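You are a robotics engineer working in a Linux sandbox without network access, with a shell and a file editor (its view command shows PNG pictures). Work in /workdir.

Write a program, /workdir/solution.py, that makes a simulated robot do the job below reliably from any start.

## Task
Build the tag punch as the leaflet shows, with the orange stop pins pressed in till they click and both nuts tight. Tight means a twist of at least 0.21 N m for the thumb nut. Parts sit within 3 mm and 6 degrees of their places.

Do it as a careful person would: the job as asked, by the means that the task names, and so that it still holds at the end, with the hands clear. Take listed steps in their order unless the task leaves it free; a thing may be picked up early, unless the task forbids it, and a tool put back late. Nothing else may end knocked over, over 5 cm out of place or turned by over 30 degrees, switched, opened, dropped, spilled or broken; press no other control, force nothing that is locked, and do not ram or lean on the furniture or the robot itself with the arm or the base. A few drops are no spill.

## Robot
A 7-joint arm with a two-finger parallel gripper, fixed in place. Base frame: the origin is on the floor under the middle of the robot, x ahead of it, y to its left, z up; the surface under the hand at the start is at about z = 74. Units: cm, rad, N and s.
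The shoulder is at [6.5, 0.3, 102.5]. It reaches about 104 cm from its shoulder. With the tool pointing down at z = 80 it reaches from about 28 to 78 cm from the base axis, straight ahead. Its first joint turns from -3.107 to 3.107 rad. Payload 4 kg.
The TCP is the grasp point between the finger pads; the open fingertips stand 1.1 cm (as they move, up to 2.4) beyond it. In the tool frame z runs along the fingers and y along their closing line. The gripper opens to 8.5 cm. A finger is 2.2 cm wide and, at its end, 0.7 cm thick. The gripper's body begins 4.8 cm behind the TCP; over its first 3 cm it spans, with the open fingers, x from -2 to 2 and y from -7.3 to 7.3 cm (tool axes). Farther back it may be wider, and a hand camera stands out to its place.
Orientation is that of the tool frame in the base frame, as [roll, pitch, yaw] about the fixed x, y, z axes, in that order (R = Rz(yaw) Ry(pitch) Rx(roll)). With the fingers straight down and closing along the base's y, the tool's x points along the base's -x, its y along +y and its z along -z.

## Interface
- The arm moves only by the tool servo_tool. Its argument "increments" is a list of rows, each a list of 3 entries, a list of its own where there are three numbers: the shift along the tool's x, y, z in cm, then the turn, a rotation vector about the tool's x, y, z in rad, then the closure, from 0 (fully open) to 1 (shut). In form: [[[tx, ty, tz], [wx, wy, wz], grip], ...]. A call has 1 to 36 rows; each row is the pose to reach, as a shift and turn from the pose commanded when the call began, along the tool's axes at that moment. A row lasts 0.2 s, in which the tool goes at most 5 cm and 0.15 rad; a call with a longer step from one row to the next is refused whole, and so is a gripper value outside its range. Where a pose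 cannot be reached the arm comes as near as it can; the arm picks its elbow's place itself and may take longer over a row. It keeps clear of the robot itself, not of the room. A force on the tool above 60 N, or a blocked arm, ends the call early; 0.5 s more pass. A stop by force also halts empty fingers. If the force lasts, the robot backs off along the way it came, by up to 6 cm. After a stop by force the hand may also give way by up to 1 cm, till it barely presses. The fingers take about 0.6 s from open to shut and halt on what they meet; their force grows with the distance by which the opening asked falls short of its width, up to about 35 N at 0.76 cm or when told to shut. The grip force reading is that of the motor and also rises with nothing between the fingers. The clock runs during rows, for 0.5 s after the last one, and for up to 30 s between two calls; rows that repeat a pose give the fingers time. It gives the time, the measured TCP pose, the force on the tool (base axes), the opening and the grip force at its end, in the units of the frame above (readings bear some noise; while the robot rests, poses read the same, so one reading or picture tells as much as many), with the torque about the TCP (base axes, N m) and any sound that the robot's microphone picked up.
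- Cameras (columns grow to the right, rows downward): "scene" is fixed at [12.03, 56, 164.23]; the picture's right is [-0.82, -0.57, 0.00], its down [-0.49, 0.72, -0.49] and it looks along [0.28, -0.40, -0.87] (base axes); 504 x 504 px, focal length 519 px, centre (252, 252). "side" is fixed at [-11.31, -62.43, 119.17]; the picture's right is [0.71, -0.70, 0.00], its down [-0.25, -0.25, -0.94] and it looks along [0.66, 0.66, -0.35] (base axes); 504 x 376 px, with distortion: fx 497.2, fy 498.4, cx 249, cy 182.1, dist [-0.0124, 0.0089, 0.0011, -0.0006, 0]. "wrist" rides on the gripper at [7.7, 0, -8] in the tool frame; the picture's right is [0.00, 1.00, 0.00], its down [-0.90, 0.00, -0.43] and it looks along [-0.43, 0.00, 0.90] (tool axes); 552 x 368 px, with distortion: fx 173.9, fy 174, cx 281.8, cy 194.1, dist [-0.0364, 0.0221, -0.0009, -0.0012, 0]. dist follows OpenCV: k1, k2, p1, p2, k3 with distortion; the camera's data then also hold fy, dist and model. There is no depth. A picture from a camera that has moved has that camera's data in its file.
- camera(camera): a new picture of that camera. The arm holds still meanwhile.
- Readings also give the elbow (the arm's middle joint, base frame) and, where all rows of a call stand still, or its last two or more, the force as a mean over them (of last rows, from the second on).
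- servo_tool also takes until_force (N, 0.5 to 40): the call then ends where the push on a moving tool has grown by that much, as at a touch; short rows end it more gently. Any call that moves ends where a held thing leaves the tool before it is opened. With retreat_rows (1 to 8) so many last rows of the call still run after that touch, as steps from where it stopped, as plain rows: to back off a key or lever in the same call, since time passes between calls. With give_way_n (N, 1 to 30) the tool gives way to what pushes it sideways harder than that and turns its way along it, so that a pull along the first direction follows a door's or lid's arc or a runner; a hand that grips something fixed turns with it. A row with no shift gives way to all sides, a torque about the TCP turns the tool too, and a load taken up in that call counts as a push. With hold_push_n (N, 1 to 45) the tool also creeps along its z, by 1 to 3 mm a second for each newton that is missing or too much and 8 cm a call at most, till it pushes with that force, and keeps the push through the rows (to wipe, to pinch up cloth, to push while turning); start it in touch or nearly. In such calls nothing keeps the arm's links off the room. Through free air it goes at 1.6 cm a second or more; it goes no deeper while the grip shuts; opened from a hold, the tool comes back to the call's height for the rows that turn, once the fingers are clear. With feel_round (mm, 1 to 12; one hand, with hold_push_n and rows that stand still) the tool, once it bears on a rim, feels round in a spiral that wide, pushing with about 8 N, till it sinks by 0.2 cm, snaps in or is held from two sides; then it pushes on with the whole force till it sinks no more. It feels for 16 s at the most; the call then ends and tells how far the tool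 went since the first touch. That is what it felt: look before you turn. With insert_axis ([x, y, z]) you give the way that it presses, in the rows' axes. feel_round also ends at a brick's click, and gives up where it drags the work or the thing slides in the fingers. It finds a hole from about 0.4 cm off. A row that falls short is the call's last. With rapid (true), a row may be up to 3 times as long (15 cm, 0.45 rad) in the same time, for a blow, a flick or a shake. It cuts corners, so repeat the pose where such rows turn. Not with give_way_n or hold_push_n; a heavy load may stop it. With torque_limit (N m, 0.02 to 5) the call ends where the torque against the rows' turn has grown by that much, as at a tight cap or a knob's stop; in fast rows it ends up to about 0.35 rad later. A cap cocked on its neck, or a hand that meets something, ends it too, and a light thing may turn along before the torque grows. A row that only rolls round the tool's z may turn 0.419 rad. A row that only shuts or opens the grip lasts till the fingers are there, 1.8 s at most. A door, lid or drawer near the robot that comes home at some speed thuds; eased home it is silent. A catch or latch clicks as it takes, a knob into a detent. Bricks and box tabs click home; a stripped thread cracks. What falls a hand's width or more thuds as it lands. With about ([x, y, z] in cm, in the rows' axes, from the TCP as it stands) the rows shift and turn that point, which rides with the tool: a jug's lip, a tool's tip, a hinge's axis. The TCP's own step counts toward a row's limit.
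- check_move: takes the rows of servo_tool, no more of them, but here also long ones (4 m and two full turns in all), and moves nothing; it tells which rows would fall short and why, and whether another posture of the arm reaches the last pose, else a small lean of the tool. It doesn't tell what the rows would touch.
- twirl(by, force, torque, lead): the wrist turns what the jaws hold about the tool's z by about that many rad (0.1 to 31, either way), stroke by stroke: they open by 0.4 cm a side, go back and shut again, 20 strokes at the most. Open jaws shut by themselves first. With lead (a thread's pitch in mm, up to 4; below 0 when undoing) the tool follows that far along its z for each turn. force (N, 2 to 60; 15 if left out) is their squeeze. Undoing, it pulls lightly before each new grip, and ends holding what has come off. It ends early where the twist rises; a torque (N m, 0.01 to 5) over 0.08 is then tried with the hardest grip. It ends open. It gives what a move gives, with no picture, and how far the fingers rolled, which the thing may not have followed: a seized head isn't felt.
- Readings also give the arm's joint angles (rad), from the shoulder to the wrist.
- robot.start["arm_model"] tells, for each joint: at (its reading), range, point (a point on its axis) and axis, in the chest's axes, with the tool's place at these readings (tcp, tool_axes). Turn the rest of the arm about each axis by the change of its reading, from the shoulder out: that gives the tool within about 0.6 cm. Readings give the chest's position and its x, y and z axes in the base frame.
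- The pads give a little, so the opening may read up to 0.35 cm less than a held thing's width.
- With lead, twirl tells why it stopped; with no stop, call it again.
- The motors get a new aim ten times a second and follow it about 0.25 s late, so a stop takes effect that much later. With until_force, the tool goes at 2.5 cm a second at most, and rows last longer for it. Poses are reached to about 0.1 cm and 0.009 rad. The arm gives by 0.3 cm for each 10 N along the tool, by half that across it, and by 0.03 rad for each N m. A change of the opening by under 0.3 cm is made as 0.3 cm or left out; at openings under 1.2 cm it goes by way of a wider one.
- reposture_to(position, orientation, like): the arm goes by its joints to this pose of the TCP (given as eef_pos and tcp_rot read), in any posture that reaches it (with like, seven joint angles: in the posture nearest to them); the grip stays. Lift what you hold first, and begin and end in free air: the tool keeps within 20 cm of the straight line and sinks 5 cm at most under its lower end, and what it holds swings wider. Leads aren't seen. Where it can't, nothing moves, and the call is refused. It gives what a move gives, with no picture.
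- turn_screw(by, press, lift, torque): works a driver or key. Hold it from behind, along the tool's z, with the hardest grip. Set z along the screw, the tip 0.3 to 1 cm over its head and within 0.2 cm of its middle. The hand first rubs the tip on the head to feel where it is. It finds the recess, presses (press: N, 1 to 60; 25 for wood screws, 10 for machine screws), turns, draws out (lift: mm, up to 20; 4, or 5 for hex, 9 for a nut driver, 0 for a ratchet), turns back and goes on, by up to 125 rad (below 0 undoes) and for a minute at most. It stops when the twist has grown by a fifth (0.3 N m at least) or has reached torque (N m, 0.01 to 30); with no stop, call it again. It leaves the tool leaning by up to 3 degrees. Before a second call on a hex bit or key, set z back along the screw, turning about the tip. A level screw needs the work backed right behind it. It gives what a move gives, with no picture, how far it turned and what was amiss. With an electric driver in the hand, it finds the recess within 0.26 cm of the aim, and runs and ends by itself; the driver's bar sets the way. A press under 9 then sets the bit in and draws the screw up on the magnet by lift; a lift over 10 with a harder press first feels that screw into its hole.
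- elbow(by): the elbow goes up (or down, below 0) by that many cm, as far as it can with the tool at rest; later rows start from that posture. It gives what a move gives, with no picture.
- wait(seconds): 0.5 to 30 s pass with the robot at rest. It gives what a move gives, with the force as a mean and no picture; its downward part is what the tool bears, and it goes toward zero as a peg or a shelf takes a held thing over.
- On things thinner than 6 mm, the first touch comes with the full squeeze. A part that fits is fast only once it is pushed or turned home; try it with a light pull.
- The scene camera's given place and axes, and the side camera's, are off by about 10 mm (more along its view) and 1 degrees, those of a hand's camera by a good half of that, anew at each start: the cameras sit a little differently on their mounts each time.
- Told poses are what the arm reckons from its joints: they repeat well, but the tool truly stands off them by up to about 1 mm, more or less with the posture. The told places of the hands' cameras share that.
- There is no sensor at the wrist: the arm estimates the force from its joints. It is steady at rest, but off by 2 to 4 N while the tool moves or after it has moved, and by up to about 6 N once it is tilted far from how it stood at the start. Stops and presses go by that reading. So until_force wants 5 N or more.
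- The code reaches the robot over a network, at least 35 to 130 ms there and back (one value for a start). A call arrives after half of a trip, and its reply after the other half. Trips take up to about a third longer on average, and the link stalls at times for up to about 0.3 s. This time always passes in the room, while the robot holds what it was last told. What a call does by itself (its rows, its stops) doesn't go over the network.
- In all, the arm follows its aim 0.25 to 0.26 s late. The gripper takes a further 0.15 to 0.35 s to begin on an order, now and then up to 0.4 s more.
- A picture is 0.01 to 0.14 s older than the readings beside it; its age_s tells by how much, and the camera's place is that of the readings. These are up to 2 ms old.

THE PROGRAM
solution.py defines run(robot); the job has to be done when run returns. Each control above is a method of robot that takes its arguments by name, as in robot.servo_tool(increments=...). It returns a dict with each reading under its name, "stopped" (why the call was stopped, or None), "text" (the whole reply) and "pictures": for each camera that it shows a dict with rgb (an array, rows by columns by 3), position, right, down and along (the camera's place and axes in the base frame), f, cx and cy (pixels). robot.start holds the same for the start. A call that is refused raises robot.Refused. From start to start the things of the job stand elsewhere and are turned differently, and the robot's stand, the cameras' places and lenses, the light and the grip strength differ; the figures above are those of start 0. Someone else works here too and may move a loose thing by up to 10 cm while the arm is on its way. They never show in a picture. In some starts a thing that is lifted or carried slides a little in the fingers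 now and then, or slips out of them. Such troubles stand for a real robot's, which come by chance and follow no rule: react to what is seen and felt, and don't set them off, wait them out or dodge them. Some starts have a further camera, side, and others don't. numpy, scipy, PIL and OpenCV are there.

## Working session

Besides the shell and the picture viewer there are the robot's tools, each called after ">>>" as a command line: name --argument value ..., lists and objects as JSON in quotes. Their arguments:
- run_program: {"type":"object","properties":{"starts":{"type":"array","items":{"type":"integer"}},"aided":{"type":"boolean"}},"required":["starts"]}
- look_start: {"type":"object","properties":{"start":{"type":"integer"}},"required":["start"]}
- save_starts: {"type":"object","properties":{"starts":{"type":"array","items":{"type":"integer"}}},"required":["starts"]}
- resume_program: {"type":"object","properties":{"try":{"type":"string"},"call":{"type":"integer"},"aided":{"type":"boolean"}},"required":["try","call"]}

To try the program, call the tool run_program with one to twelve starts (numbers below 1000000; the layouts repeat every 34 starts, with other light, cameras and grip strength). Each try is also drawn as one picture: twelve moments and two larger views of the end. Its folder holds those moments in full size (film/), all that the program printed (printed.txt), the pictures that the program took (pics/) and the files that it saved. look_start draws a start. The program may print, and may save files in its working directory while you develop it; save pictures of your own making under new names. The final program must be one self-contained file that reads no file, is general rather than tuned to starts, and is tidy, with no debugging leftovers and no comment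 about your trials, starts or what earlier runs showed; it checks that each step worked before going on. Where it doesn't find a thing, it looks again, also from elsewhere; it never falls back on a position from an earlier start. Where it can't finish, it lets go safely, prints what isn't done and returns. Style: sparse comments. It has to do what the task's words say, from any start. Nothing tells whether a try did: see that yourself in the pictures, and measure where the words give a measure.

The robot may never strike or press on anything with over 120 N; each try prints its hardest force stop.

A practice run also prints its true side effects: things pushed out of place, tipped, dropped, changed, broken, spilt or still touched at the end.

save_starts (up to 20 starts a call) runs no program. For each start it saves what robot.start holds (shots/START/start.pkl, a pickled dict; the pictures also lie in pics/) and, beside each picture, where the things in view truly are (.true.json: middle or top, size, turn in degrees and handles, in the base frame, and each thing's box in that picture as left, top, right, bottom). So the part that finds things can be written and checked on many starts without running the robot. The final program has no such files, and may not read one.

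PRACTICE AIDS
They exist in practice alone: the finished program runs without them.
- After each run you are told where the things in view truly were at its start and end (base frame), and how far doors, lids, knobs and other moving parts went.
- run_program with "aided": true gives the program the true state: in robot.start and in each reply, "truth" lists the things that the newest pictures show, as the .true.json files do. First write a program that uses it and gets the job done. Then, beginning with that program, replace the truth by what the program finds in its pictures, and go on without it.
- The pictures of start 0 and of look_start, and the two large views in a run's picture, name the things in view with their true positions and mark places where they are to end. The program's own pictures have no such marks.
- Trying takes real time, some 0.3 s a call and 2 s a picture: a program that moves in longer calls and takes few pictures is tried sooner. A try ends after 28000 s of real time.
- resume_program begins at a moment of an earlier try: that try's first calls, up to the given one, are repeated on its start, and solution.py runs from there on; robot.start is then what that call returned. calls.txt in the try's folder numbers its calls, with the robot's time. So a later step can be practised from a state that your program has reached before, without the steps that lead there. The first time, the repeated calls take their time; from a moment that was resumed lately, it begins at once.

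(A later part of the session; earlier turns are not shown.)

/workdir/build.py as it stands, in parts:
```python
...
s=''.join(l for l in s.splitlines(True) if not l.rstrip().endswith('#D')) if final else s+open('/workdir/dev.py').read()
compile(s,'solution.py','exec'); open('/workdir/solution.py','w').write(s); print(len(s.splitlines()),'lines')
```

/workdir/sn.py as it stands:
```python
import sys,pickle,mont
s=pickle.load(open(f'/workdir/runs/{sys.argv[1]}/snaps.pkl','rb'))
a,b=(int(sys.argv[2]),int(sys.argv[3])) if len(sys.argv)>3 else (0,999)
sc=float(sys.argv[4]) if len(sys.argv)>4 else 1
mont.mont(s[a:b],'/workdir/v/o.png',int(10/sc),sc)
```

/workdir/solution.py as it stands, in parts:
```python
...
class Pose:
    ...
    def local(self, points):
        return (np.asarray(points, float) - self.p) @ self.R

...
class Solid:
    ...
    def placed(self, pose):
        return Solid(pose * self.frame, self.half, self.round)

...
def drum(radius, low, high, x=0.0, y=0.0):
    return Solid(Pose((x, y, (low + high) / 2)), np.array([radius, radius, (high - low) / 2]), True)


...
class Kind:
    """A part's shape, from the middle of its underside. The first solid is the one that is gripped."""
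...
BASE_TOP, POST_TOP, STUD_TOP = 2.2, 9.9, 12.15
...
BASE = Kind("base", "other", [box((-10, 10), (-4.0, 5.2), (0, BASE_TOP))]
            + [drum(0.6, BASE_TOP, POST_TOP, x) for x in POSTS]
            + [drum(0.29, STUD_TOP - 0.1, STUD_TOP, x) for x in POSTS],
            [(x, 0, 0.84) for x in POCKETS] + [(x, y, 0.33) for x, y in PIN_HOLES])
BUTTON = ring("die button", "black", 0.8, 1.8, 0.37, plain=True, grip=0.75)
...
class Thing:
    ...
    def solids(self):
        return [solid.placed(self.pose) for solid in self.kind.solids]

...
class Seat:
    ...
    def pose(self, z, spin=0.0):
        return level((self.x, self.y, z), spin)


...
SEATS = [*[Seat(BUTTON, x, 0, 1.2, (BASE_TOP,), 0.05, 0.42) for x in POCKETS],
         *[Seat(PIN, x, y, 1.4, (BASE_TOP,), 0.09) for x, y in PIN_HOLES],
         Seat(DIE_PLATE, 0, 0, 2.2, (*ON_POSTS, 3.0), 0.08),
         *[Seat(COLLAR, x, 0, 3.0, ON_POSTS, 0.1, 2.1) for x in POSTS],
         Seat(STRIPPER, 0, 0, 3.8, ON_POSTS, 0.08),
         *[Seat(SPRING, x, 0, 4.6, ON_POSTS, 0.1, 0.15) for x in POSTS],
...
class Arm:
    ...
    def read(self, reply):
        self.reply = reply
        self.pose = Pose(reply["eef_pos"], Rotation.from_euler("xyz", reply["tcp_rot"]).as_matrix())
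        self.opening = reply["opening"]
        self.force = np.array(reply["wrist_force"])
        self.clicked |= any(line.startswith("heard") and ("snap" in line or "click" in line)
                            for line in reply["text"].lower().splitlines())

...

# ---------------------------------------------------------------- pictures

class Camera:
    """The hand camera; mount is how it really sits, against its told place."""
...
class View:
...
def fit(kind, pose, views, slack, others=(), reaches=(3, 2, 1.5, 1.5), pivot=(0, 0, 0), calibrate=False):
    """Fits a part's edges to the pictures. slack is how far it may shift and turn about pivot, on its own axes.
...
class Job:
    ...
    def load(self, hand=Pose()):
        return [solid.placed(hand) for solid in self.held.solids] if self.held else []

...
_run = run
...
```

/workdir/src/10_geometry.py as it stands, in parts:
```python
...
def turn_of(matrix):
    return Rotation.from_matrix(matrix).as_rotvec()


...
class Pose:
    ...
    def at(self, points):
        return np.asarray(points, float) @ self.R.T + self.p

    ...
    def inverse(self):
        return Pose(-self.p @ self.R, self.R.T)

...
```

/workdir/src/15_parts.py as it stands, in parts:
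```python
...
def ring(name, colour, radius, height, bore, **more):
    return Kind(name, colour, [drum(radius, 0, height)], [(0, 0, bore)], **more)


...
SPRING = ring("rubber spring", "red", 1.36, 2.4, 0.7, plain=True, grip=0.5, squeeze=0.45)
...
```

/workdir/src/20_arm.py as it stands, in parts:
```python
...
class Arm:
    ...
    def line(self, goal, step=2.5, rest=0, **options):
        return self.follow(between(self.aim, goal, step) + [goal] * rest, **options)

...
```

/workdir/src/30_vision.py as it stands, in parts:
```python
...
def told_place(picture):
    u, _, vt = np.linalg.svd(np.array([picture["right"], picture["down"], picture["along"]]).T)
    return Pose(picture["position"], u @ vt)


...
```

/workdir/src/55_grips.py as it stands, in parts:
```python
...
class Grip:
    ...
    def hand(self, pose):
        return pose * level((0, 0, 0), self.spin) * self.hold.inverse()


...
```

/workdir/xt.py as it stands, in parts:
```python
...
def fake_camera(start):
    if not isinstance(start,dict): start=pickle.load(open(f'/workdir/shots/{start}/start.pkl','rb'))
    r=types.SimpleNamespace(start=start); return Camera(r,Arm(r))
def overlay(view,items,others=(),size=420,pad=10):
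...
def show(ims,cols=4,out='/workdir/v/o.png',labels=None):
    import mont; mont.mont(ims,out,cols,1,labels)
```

View /workdir/v/o.png

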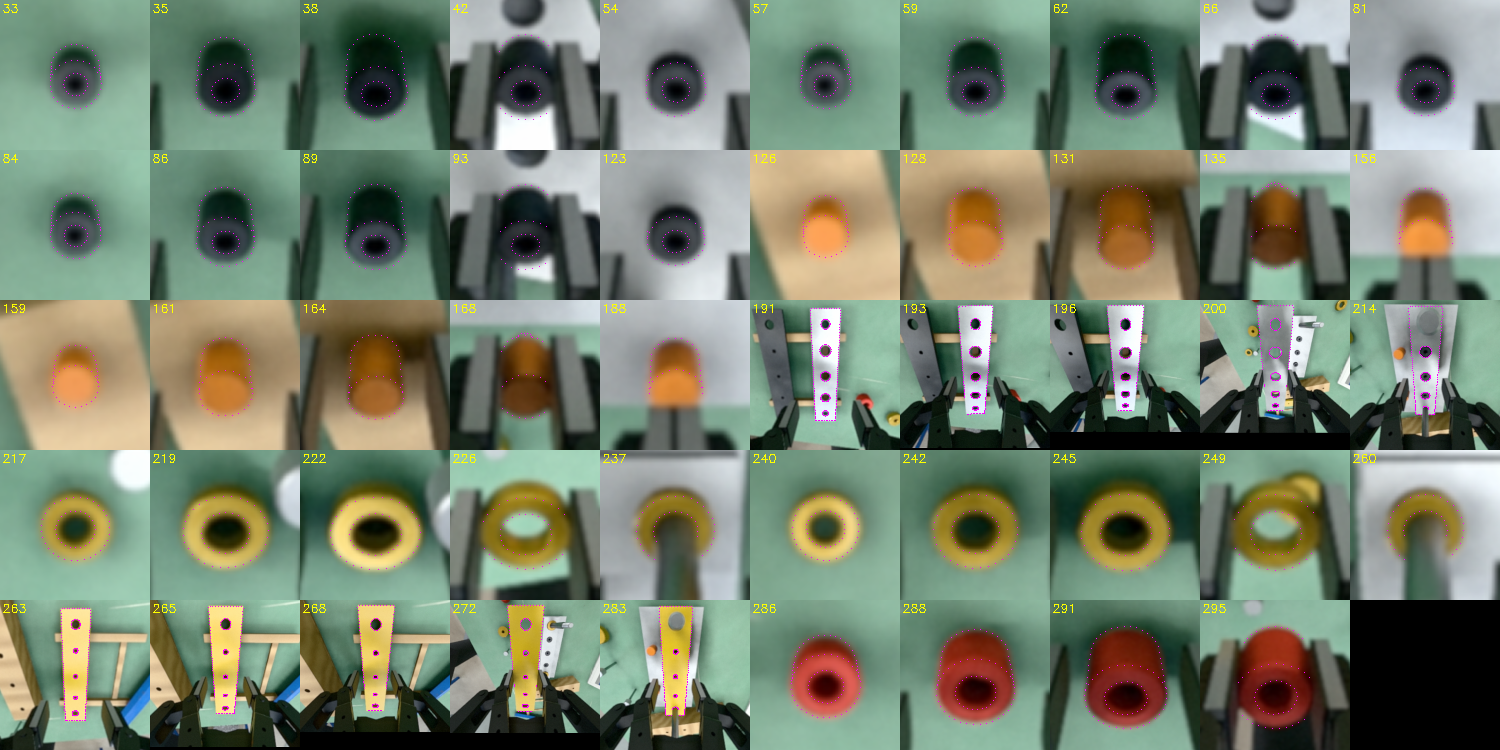

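```bash
cd /workdir && ls -l --time-style=full-iso runs/020_start*/{solution.py,tape.pkl,log.txt} && cat > replay.py <<'E'
import pickle,cv2,numpy as np,os,sys,types,io
class Done(BaseException): pass
class Fake:
    class Refused(Exception): pass
    def __init__(s,run,stop=None):
        s.start,s.tape=pickle.load(open(f'/workdir/runs/{run}/tape.pkl','rb')); s.i=0; s.stop=stop
    def reply(s,i):
        r=dict(s.tape[i][2]); r['pictures']={c:{**p,'rgb':cv2.imdecode(p['rgb'],1)} for c,p in r['pictures'].items()}; return r
    def __getattr__(s,name):
        def call(**k):
            if s.i>=len(s.tape) or s.i==s.stop or s.tape[s.i][0]!=name: raise Done((s.i,name))
            s.i+=1
            if isinstance(s.tape[s.i-1][2],tuple): raise s.Refused(*s.tape[s.i-1][2])
            return s.reply(s.i-1)
        return call
def module(run,own=True):
    os.makedirs('/tmp/rp',exist_ok=True); src=open(f'/workdir/runs/{run}/solution.py' if own else '/workdir/solution.py').read()
    os.chdir('/tmp/rp'); m=types.ModuleType('sol'); sys.modules['sol']=m; exec(compile(src,'sol','exec'),m.__dict__); os.chdir('/workdir'); return m
E
cat > t14.py <<'E'
from replay import *
run=sys.argv[1]; m=module(run); f=Fake(run); ev=[]
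P=lambda p:(p.p.copy(),p.R.copy())
J={}
init=m.Job.__init__
def i2(s,r): init(s,r); J['j']=s
m.Job.__init__=i2
def state():
    j=J['j']; return dict(n=f.i,mount=P(j.camera.mount),base=P(j.bench.base.pose),held=j.held and P(j.held.pose),opening=j.arm.opening,fitted=[(t.kind.name,P(t.pose)) for t in j.bench.fitted],hand=P(j.arm.pose),F=j.arm.force)
m.snap=lambda v,k,p,o: ev.append(dict(state(),tag='snap',view=v.n,kind=k.name,pose=P(p)))
def note(*a,**k):
    if str(a[0]).startswith(('(','base[','  spin','->')): ev.append(dict(state(),tag=a[0]))
m.note=note
lk=m._look
def l2(s,*a):
    v=lk(s,*a); v.n=f.i; return v
m.Camera.look=l2
try: m._run(f)
except Done as e: print('done',e)
pickle.dump(ev,open(f'v/ev_{run}.pkl','wb'))
E
(python3 t14.py 020_start1 & python3 t14.py 020_start3; wait)
cat > t15.py <<'E'
from xt import *
import replay
K={k.name:k for k in globals().copy().values() if isinstance(k,Kind)}
for run in ('020_start1','020_start3'):
    f=replay.Fake(run); cam=fake_camera(f.start); ev=pickle.load(open(f'v/ev_{run}.pkl','rb'))
    V=lambda e,n=None: View(f.reply((n or e.get('view',e['n']))-1)['pictures']['wrist'],cam,e['opening'])
    si=-1; last=[]
    for e in ev:
        cam.mount=Pose(*e['mount']); base=Pose(*e['base'])
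        if e['tag']=='snap' and not e['held']: last.append(e)
        if e['tag'].startswith('  spin'):
            si+=1; seat=SEATS[si]; k=seat.kind; held=Pose(*e['held']); o=[]
            for g in last[-3:]:
                v=V(g); p,s=fit(k,Pose(*g['pose']),[v],[.3,.3,.001,1e-4,1e-4,1e-4 if k.round else .02]); o.append(((V(last[-1]).hand*held).local(p.p)[:2]*10).round(1))
            print('\n',k.name,'single-view grasp fits vs held',*o,end=' '); held0=held
        if e['tag']=='snap' and e['held']:
            v=V(e); p,s=fit(k,v.hand*held,[v],[.15,.15,.001,1e-4,1e-4,1e-4]); print('inhand',((v.hand*held).local(p.p)[:2]*10).round(1),round(s,2),end=' ')
        if e['tag'].startswith('base[') and e['held'] and si<5:
            v=V(e); held=Pose(*e['held']); oth=[s.placed(v.hand*held) for s in k.solids]+BASE.solids[1:0]
            hole=Kind('h','x',[drum(.84 if k is BUTTON else .33,BASE_TOP-.01,BASE_TOP)])
            b,s=fit(BASE,base,[v],[.2,.2,.001,1e-4,1e-4,.02],oth); p,s2=fit(hole,b*seat.pose(0),[v],[.1,.1,.001,1e-4,1e-4,1e-4],oth)
            R=(v.hand*held).R; print('| hole-base',((p.p-(b*seat.pose(0)).p)@R*10)[:2].round(1),round(s2,2),end=' ')
            if 1: first=True
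        if e['tag'].startswith('(') and e['held'] and si<5:
            part=Pose(*e['hand'])*held0; d=(part.p-(base*seat.pose(2.2)).p)@part.R*10
            print('\n    ' if first else '','(%.1f %.1f z%.1f)'%tuple(d),end=''); first=False
E
python3 t15.py
```

```text
-rw-r--r-- 1 agent agent     2424 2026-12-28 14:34:44.678513458 +0000 runs/020_start1/log.txt
-rw-r--r-- 1 agent agent    59361 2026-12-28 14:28:14.817990488 +0000 runs/020_start1/solution.py
-rw-r--r-- 1 agent agent 13495316 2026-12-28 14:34:44.686229421 +0000 runs/020_start1/tape.pkl
-rw-r--r-- 1 agent agent     5078 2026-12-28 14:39:56.869583924 +0000 runs/020_start3/log.txt
-rw-r--r-- 1 agent agent    59361 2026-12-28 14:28:14.414178589 +0000 runs/020_start3/solution.py
-rw-r--r-- 1 agent agent 20867656 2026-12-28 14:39:56.882242589 +0000 runs/020_start3/tape.pkl
Not done: the stop pin did not go in
Not done: the rubber spring did not go in

 die button single-view grasp fits vs held [-1.3 -0.2] [-0.9 -0.3] [-0.3 -0.3] inhand [-1.7 -0.2] 0.65 | hole-base [ 0.1 -0.2] 1.0 | hole-base [ 0.2 -0.3] 1.0 
     (1.4 0.3 z-0.1) (1.6 0.5 z-0.2) (1.9 0.3 z-0.2) (1.5 0.9 z0.0) (1.0 -0.2 z-0.8) (1.8 0.4 z-0.3) (1.4 1.2 z-0.2) (1.9 -0.9 z-3.1)
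 die button single-view grasp fits vs held [-0.8 -0.5] [-0.2 -0.5] [-0.4 -0.4] inhand [-1.2 -0.4] 0.62 | hole-base [-0.1  0. ] 1.0 | hole-base [-0.1 -0.1] 0.92 
     (2.1 0.3 z-0.1) (1.3 0.7 z-0.0) (0.3 -0.1 z-2.6)
 die button single-view grasp fits vs held [-0.3 -1.6] [-0.8 -1.3] [-0.7 -1.3] inhand [-0.  -0.8] 0.22 | hole-base [0.3 0. ] 1.0 | hole-base [0.4 0.1] 1.0 
     (1.7 0.5 z0.1) (1.7 -0.0 z0.2) (0.6 0.4 z-3.2)
 stop pin single-view grasp fits vs held [-1.6 -0.2] [-1.  -0.1] [-0.7 -0.3] inhand [-0.6 -0.2] 0.74 | hole-base [ 0.  -0.1] 1.0 | hole-base [ 0.1 -0. ] 1.0 
     (0.8 -0.3 z-1.1) (1.5 -0.5 z-0.8) (1.4 -0.3 z-1.0) (2.0 -0.4 z-0.6) (0.7 0.4 z0.9) (1.7 -0.6 z-0.9) (2.1 1.0 z1.0) (-0.1 -0.5 z0.8) (2.3 -0.6 z-1.1) (1.1 1.4 z0.8)
 die button single-view grasp fits vs held [-0.2 -1.1] [ 0.2 -1.3] [ 0.3 -1.2] inhand [ 0.1 -0.4] 0.64 | hole-base [-0.4  0.2] 1.0 | hole-base [-0.4  0.2] 0.92 
     (0.3 0.2 z-0.4) (0.1 -0.0 z-2.6)
 die button single-view grasp fits vs held [ 0.2 -0.9] [-0.1 -1.1] [ 0.1 -1.1] inhand [-0.4 -0.6] 0.64 | hole-base [-0.  -0.1] 1.0 | hole-base [ 0.  -0.1] 1.0 
     (0.9 0.8 z-0.3) (0.3 0.8 z-0.2) (-0.4 -0.2 z-2.2)
 die button single-view grasp fits vs held [-0.  -0.5] [-0.  -0.4] [-0.1 -0.3] inhand [-0.2 -0.5] 0.51 | hole-base [ 0.1 -0.2] 1.0 | hole-base [-0.1 -0.1] 0.92 
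     (0.3 0.7 z0.2) (0.2 0.3 z-0.0) (0.6 0.0 z-0.0) (0.4 1.6 z0.7) (0.6 -0.1 z-0.1) (0.4 -0.0 z-0.1) (-0.6 1.1 z0.6) (0.8 -0.5 z-2.7)
 stop pin single-view grasp fits vs held [ 0.2 -1.1] [ 0.7 -1.2] [ 0.4 -0.7] inhand [ 0.1 -0.4] 0.85 | hole-base [-0.  -0.1] 1.0 | hole-base [-0.2 -0.2] 0.93 
     (-0.2 -0.3 z-1.3)
 stop pin single-view grasp fits vs held [ 0.1 -0.8] [ 0.6 -1. ] [ 0.5 -0.6] inhand [ 0.3 -0.5] 0.81 | hole-base [ 0.1 -0.1] 1.0 | hole-base [-0.1  0. ] 1.0 
     (0.0 -0.4 z-1.4)
 die plate single-view grasp fits vs held [-0.1 -0.8] [ 0.1 -0.7] [ 0.1 -0.8] inhand [ 0.2 -0.4] 0.78 
 spacer collar single-view grasp fits vs held [ 0.  -0.8] [-0.1 -0.9] [-0.1 -0.8] inhand [-0.3 -0.4] 0.77 
 spacer collar single-view grasp fits vs held [-0.2 -0.8] [-0.  -0.6] [-0.1 -0.4] inhand [-0.5 -0.4] 0.73 
 stripper plate single-view grasp fits vs held [ 0.5 -1.5] [ 0.4 -1.5] [ 0.5 -1.3] inhand [ 0.5 -0.5] 0.96 
 rubber spring single-view grasp fits vs held [-0.6 -0.6] [ 0.2 -0.6] [-0.1 -0.7] inhand [-1.3 -0.4] 0.43 
```

```bash
cd /workdir && cat > t16.py <<'E'
from xt import *
import replay
for run in ('020_start1','020_start3'):
    f=replay.Fake(run); cam=fake_camera(f.start); a=cam.arm; o=[]
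    print(cam.to_hand.inverse().p, f.start['pictures']['wrist']['position'],f.start['pictures']['wrist']['right'],f.start['eef_pos'])
    for i,(n,k,r) in enumerate(f.tape):
        if n=='camera':
            h=told_place(r['pictures']['wrist'])*cam.to_hand; o.append(np.r_[a.pose.local(h.p)*10,turn_of(a.pose.R.T@h.R)*1000,r['pictures']['wrist'].get('age_s',0)])
        else: a.read(r)
    o=np.array(o); print(o[14:34].round(2)); print(o.mean(0),o.std(0))
E
python3 t16.py
```

```text
[ 7.66   0.038 -7.95 ] [ 16.45  39.2  111.55] [0.    1.    0.001] [24.11, 39.17, 103.6]
[[ 1.02 -0.73 -0.4   2.75 -0.85  0.01  0.04]
 [ 0.07 -0.34  0.18  2.47 -2.17 -0.19  0.04]
 [ 0.84 -0.27  0.03  2.65 -1.45 -1.37  0.04]
 [ 0.05 -0.65 -0.3  -0.25 -2.55 -1.35  0.03]
 [ 0.22 -1.31 -0.51  1.76 -2.62 -1.7   0.03]
 [ 0.58 -0.91  0.04  0.02 -2.12 -0.7   0.04]
 [ 0.53 -0.08 -0.16  2.4   0.11 -0.84  0.05]
 [ 0.84  0.   -0.05  1.63  0.28 -0.14  0.04]
 [ 0.65 -0.08 -0.04  2.28  0.34 -0.44  0.04]
 [ 0.69 -0.55 -0.34  2.81 -0.46 -0.47  0.05]
 [ 0.8  -0.24 -0.2   2.41 -0.02 -0.36  0.05]
 [ 0.76 -0.35 -0.05  1.54 -0.04 -0.45  0.03]
 [ 0.84 -0.73 -0.21  1.96  0.04 -0.57  0.06]
 [ 0.71 -0.47 -0.69  2.39 -1.76 -0.97  0.03]
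 [ 0.62 -0.91 -0.17  2.58 -1.5  -0.85  0.03]
 [ 0.36  0.26 -0.31  0.97 -0.17 -0.49  0.04]
 [ 0.66 -0.08  0.    1.45  0.06 -0.5   0.03]
 [ 0.27  0.24 -0.59  0.58  0.17 -0.84  0.02]
 [ 0.78 -0.81 -0.21  0.76 -1.74 -0.5   0.04]
 [ 0.7  -0.66 -0.04  3.28 -2.14  0.17  0.03]]
[ 0.528 -0.541 -0.222  1.923 -1.239 -0.64   0.039] [0.314 0.435 0.2   1.221 1.206 0.69  0.009]
[ 7.7    0.045 -7.97 ] [  0.49  45.24 111.7 ] [-0.001  1.     0.003] [8.19, 45.22, 103.73]
[[ 0.01 -1.16 -0.32  4.07 -1.95 -0.25  0.02]
 [ 0.08 -0.72 -0.16  3.89 -2.57 -0.2   0.03]
 [ 0.08 -0.84 -0.3   3.82 -2.28 -0.37  0.03]
 [-0.01 -0.95 -0.34  1.22 -3.03 -0.91  0.03]
 [-0.29 -0.94 -0.41  0.91 -3.57 -1.15  0.04]
 [-0.26 -1.27 -0.18  0.63 -3.54 -0.29  0.02]
 [-0.15 -0.94  0.22  2.93  0.39 -1.08  0.02]
 [-0.1  -0.53 -0.2   4.3  -0.62 -1.12  0.02]
 [-0.21 -0.51  0.12  4.01 -0.3  -1.48  0.04]
 [ 0.23 -0.79 -0.06  3.68 -1.5  -0.32  0.03]
 [ 0.23 -0.71 -0.01  4.17 -2.09 -0.73  0.02]
 [ 0.47 -0.79  0.1   4.61 -1.95  0.01  0.02]
 [-0.1  -0.49  0.02  3.84 -1.88 -1.22  0.04]
 [ 0.27 -0.5  -0.12  3.81 -1.11 -0.78  0.04]
 [-0.22 -0.52 -0.1   4.22 -0.9  -0.44  0.04]
 [-0.55 -0.71 -0.33  1.3  -2.28 -0.73  0.04]
 [-0.53 -0.99 -0.27  1.07 -3.42 -0.46  0.04]
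 [-0.47 -1.   -0.    1.71 -3.9  -0.77  0.03]
 [-0.22 -0.88 -0.51  3.67 -2.63 -0.72  0.04]
 [ 0.42 -0.82 -0.39  3.36 -2.36  0.43  0.02]]
[ 0.009 -0.727 -0.127  2.98  -1.752 -0.634  0.03 ] [0.287 0.249 0.209 1.126 1.303 0.658 0.01 ]
```

```bash
cd /workdir && cat > t17.py <<'E'
from xt import *
import replay,itertools
K={k.name:k for k in globals().copy().values() if isinstance(k,Kind)}
NOM=Pose((7.7,0,-8),np.array([[0,1,0],[-.9026,0,-.4305],[-.4305,0,.9026]]).T)
for run in ('020_start1','020_start3'):
    f=replay.Fake(run); cam=fake_camera(f.start); a=cam.arm; ev=pickle.load(open(f'v/ev_{run}.pkl','rb'))
    read={}; rel=[]
    for i,(n,k,r) in enumerate(f.tape):
        if n=='camera': read[i+1]=a.pose; rel.append(a.pose.inverse()*told_place(r['pictures']['wrist']))
        else: a.read(r)
    print('mean rel',np.mean([r.p for r in rel],0),np.mean([r.R for r in rel],0).T.ravel().round(4),np.std([r.p for r in rel],0))
    B=[e for e in ev if e['tag'].startswith('base[')]; base=Pose(*B[1]['base'])
    for mode in 'AB':
        def V(n,op):
            v=View(f.reply(n-1)['pictures']['wrist'],cam,op)
            if mode=='B': v.told=read[n]*NOM
            return v
        cam.mount=Pose(*B[0]['mount']); ns=sorted(read)
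        cal=[V(n,8.5) for n in ns[:14]]; b,s=fit(BASE,base,cal,[.2,.2,.003,1e-4,1e-4,.02],calibrate=True)
        o=[]
        for e in B[1:11]:
            v=V(e['n'],e['opening']); k=SEATS[len(e['fitted'])].kind
            p,_=fit(BASE,b,[v],[.2,.2,.001,1e-4,1e-4,.02],[x.placed(v.hand*Pose(*e['held'])) for x in k.solids]); o.append(b.local(p.at((0,0,0)))[:2]*10)
        o=np.array(o); d=o[1::2]-o[:len(o)//2*2:2]
        print(mode,round(s,3),cam.mount.p,'scatter',o.std(0),'mean',o.mean(0),'pair diffs',d.round(1).tolist())
        G=[e for e in ev if e['tag']=='snap' and not e['held']]; o=[]
        for kind,g in itertools.groupby(G,key=lambda e:(e['kind'],len(e['fitted']))):
            g=list(g)[:3]; k=K[kind[0]]
            if len(g)==3:
                ps=[fit(k,Pose(*e['pose']),[V(e['view'],e['opening'])],[.3,.3,.001,1e-4,1e-4,1e-4 if k.round else .02])[0].p for e in g]; R=read[g[0]['view']].R
                o.append(np.r_[((ps[1]-ps[0])@R)[:2],((ps[2]-ps[1])@R)[:2]]*10)
        print('   pick diffs mean',np.mean(o,0),'std',np.std(o,0))
E
python3 t17.py
```

```text
mean rel [ 7.723 -0.006 -7.963] [-0.     1.     0.001 -0.903  0.    -0.43  -0.43  -0.001  0.903] [0.029 0.046 0.02 ]
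A 0.886 [-0.204 -0.234  0.756] scatter [0.127 0.253] mean [0.063 0.077] pair diffs [[0.1, 0.1], [0.1, 0.1], [-0.1, -0.0], [-0.1, 0.3]]
   pick diffs mean [ 0.259 -0.089  0.182  0.012] std [0.461 0.143 0.309 0.106]
B 0.885 [-0.174 -0.235  0.787] scatter [0.138 0.268] mean [0.017 0.025] pair diffs [[0.2, -0.8], [-0.2, -0.1], [0.2, 0.3], [0.1, -0.3]]
   pick diffs mean [ 0.393 -0.25  -0.043  0.151] std [0.347 0.124 0.141 0.211]
mean rel [ 7.715 -0.009 -7.969] [-0.     1.     0.001 -0.902  0.    -0.431 -0.431 -0.001  0.902] [0.026 0.028 0.021]
A 0.887 [-0.174  0.062 -0.001] scatter [0.106 0.169] mean [-0.127 -0.249] pair diffs [[0.1, 0.2], [-0.0, 0.1], [-0.1, -0.4], [-0.0, -0.1], [-0.0, -0.2]]
   pick diffs mean [ 0.212  0.037 -0.055 -0.144] std [0.324 0.152 0.136 0.189]
B 0.872 [-0.153  0.039  0.076] scatter [0.135 0.106] mean [ 0.161 -0.101] pair diffs [[-0.2, -0.1], [0.1, 0.1], [-0.1, -0.1], [0.1, 0.0], [-0.1, 0.3]]
   pick diffs mean [ 0.23  -0.048  0.206 -0.042] std [0.227 0.151 0.185 0.178]
```

```bash
cd /workdir
cat > t18.py <<'E'
from xt import *
import replay
run='020_start3'; f=replay.Fake(run); cam=fake_camera(f.start); ev=pickle.load(open(f'v/ev_{run}.pkl','rb'))
e0=[e for e in ev if e['tag'].startswith('  spin')][-1]; G=[e for e in ev if e['tag']=='snap'][-2:]; cam.mount=Pose(*e0['mount']); ims=[]
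for e in G:
  v=View(f.reply(e['view']-1)['pictures']['wrist'],cam,e['opening']); p0=v.hand*Pose(*e0['held'])
  for k in (SPRING,ring('s','red',1.36,2.4,.7),ring('s','red',1.4,2.4,.66,plain=True),ring('s','red',1.43,2.4,.72,plain=True)):
    for sl in (.001,):
        p,s=fit(k,p0,[v],[.15,.15,sl,1e-3,1e-3,1e-3]); print(p0.local(p.p),round(s,2)); ims.append(overlay(v,[(k,p)],[],380))
show(ims,4)
E
python3 t18.py
```

```text
[ 0.017 -0.06   0.   ] 0.55
[ 0.015 -0.067  0.   ] 0.62
[ 0.06  -0.074 -0.   ] 0.67
[-0.022 -0.057 -0.   ] 0.36
[-0.006  0.081 -0.   ] 0.3
[ 0.028  0.06  -0.   ] 0.44
[ 0.068  0.041 -0.   ] 0.35
[-0.175 -0.003 -0.   ] 0.34
```

View /workdir/v/o.png

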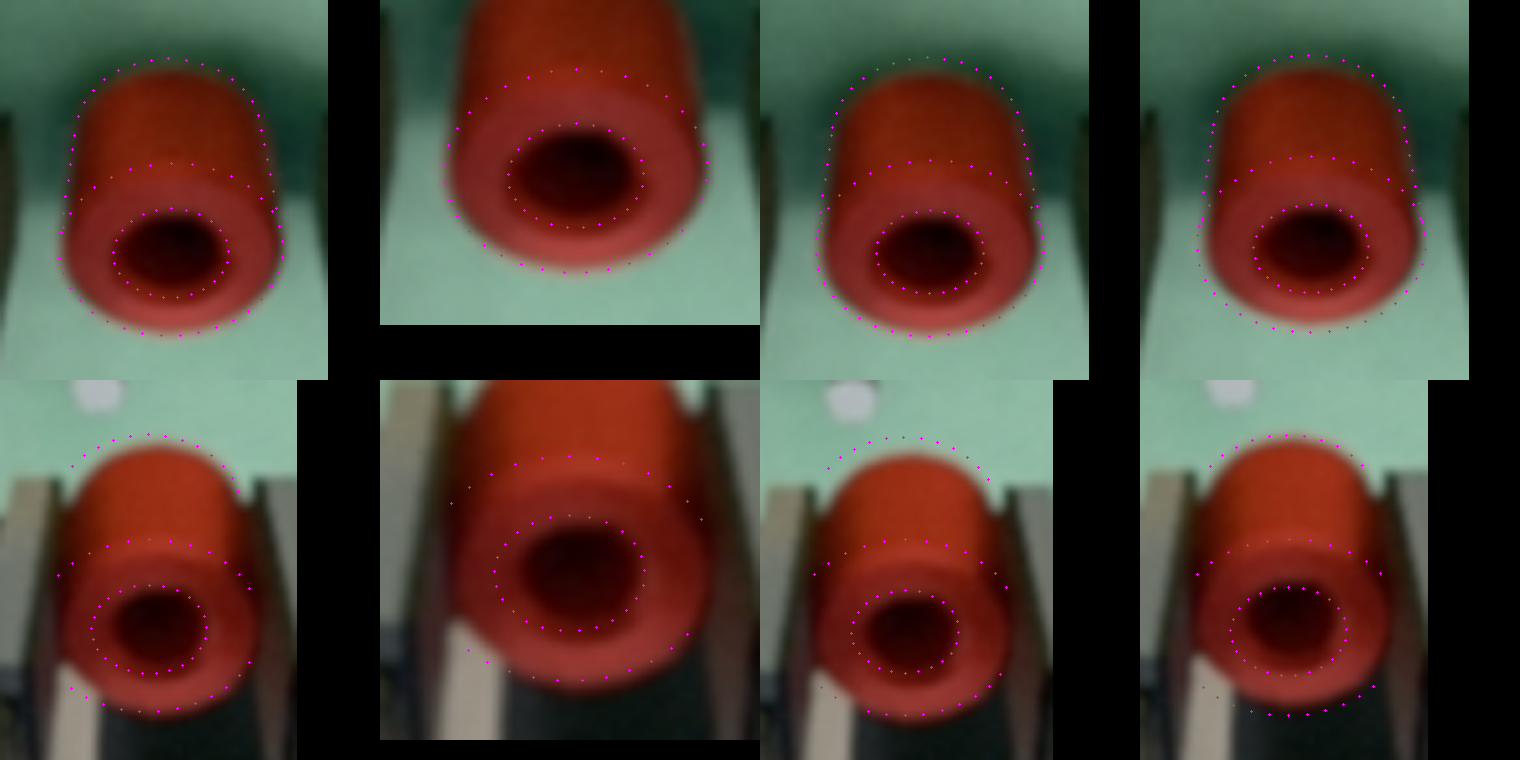

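```bash
cd /workdir && cat > t19.py <<'E'
from xt import *
import replay,itertools
D={}
for run in ('020_start1','020_start3'):
    f=replay.Fake(run); cam=fake_camera(f.start); ev=pickle.load(open(f'v/ev_{run}.pkl','rb')); cam.mount=Pose(*ev[-1]['mount'])
    G=[e for e in ev if e['tag']=='snap']
    for key,g in itertools.groupby(G,key=lambda e:(e['kind'],len(e['fitted']))):
        g=list(g); D.setdefault(key[0],[]).append([(View(f.reply(e['view']-1)['pictures']['wrist'],cam,e['opening']),Pose(*e['pose'])) for e in g[:4]])
def score(k,groups):
    s=[];d=[]
    for g in groups:
        p,sup=fit(k,g[2][1],[v for v,_ in g[:3]],[.2,.2,.001,1e-4,1e-4,1e-4]); s.append(sup)
        s.append(fit(k,g[3][1],[g[3][0]],[.2,.2,.001,1e-4,1e-4,1e-4])[1])
        d.append([((fit(k,p,[v],[.2,.2,.001,1e-4,1e-4,1e-4])[0].p-p.p)@v.hand.R)[0]*10 for v,_ in g[:3]])
    return np.mean(s),np.mean(s[::2]),np.mean(d,0)
def scan(name,make,*ranges):
    r=sorted(((score(make(*x),D[name]),x) for x in itertools.product(*ranges)),key=lambda t:-t[0][0])
    print(name); [print('  ',x,round(s[0],2),round(s[1],2),s[2].round(1)) for s,x in r[:6]]
scan('rubber spring',lambda r,lo,hi,b:Kind('s','r',[drum(r,lo,hi)],[(0,0,b)],True),(1.3,1.34,1.38),(0,.1,.2,.3),(2.1,2.2,2.3,2.4),(.55,.62,.7))
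scan('stop pin',lambda r,lo,hi:Kind('s','r',[drum(r,lo,hi),drum(.28,0,.8)],[],True),(.66,.69,.72),(.7,.8,.9),(2.5,2.6,2.7))
scan('die button',lambda r,lo,hi,b:Kind('s','r',[drum(r,lo,hi)],[(0,0,b)],True),(.77,.8),(0,.08),(1.72,1.8),(.33,.37))
E
time python3 t19.py
```

```text
rubber spring
   (1.38, 0, 2.2, 0.62) 0.73 0.65 [-0.1  0.4 -0.8]
   (1.38, 0.1, 2.3, 0.62) 0.73 0.72 [-0.3  0.3 -0.4]
   (1.38, 0.3, 2.4, 0.62) 0.73 0.74 [-0.5  0.3 -0.1]
   (1.38, 0.2, 2.3, 0.62) 0.72 0.71 [-0.3  0.3 -0.4]
   (1.38, 0.1, 2.2, 0.62) 0.72 0.62 [-0.2  0.5 -0.7]
   (1.34, 0.1, 2.3, 0.62) 0.69 0.57 [-0.3  0.7 -0.1]
stop pin
   (0.69, 0.8, 2.6) 0.75 0.69 [-0.3  0.1  0.1]
   (0.69, 0.7, 2.5) 0.73 0.67 [-0.1  0.2 -0.2]
   (0.66, 0.7, 2.6) 0.73 0.65 [-0.1  0.1 -0.1]
   (0.69, 0.9, 2.6) 0.72 0.68 [-0.4  0.2 -0. ]
   (0.72, 0.9, 2.6) 0.72 0.66 [-0.3  0.1  0.2]
   (0.69, 0.8, 2.5) 0.71 0.64 [-0.3  0.3 -0.4]
die button
   (0.8, 0, 1.72, 0.37) 0.72 0.78 [ 0.1 -0.1 -0. ]
   (0.77, 0, 1.8, 0.37) 0.7 0.76 [0.  0.  0.1]
   (0.77, 0.08, 1.8, 0.37) 0.69 0.75 [-0.   0.   0.1]
   (0.8, 0.08, 1.8, 0.37) 0.68 0.78 [-0.   0.   0.2]
   (0.77, 0, 1.72, 0.37) 0.67 0.73 [ 0.1  0.  -0.1]
   (0.8, 0, 1.8, 0.37) 0.66 0.76 [-0.   0.1  0.2]
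real	0m13.307s
user	0m13.209s
sys	0m0.272s
```

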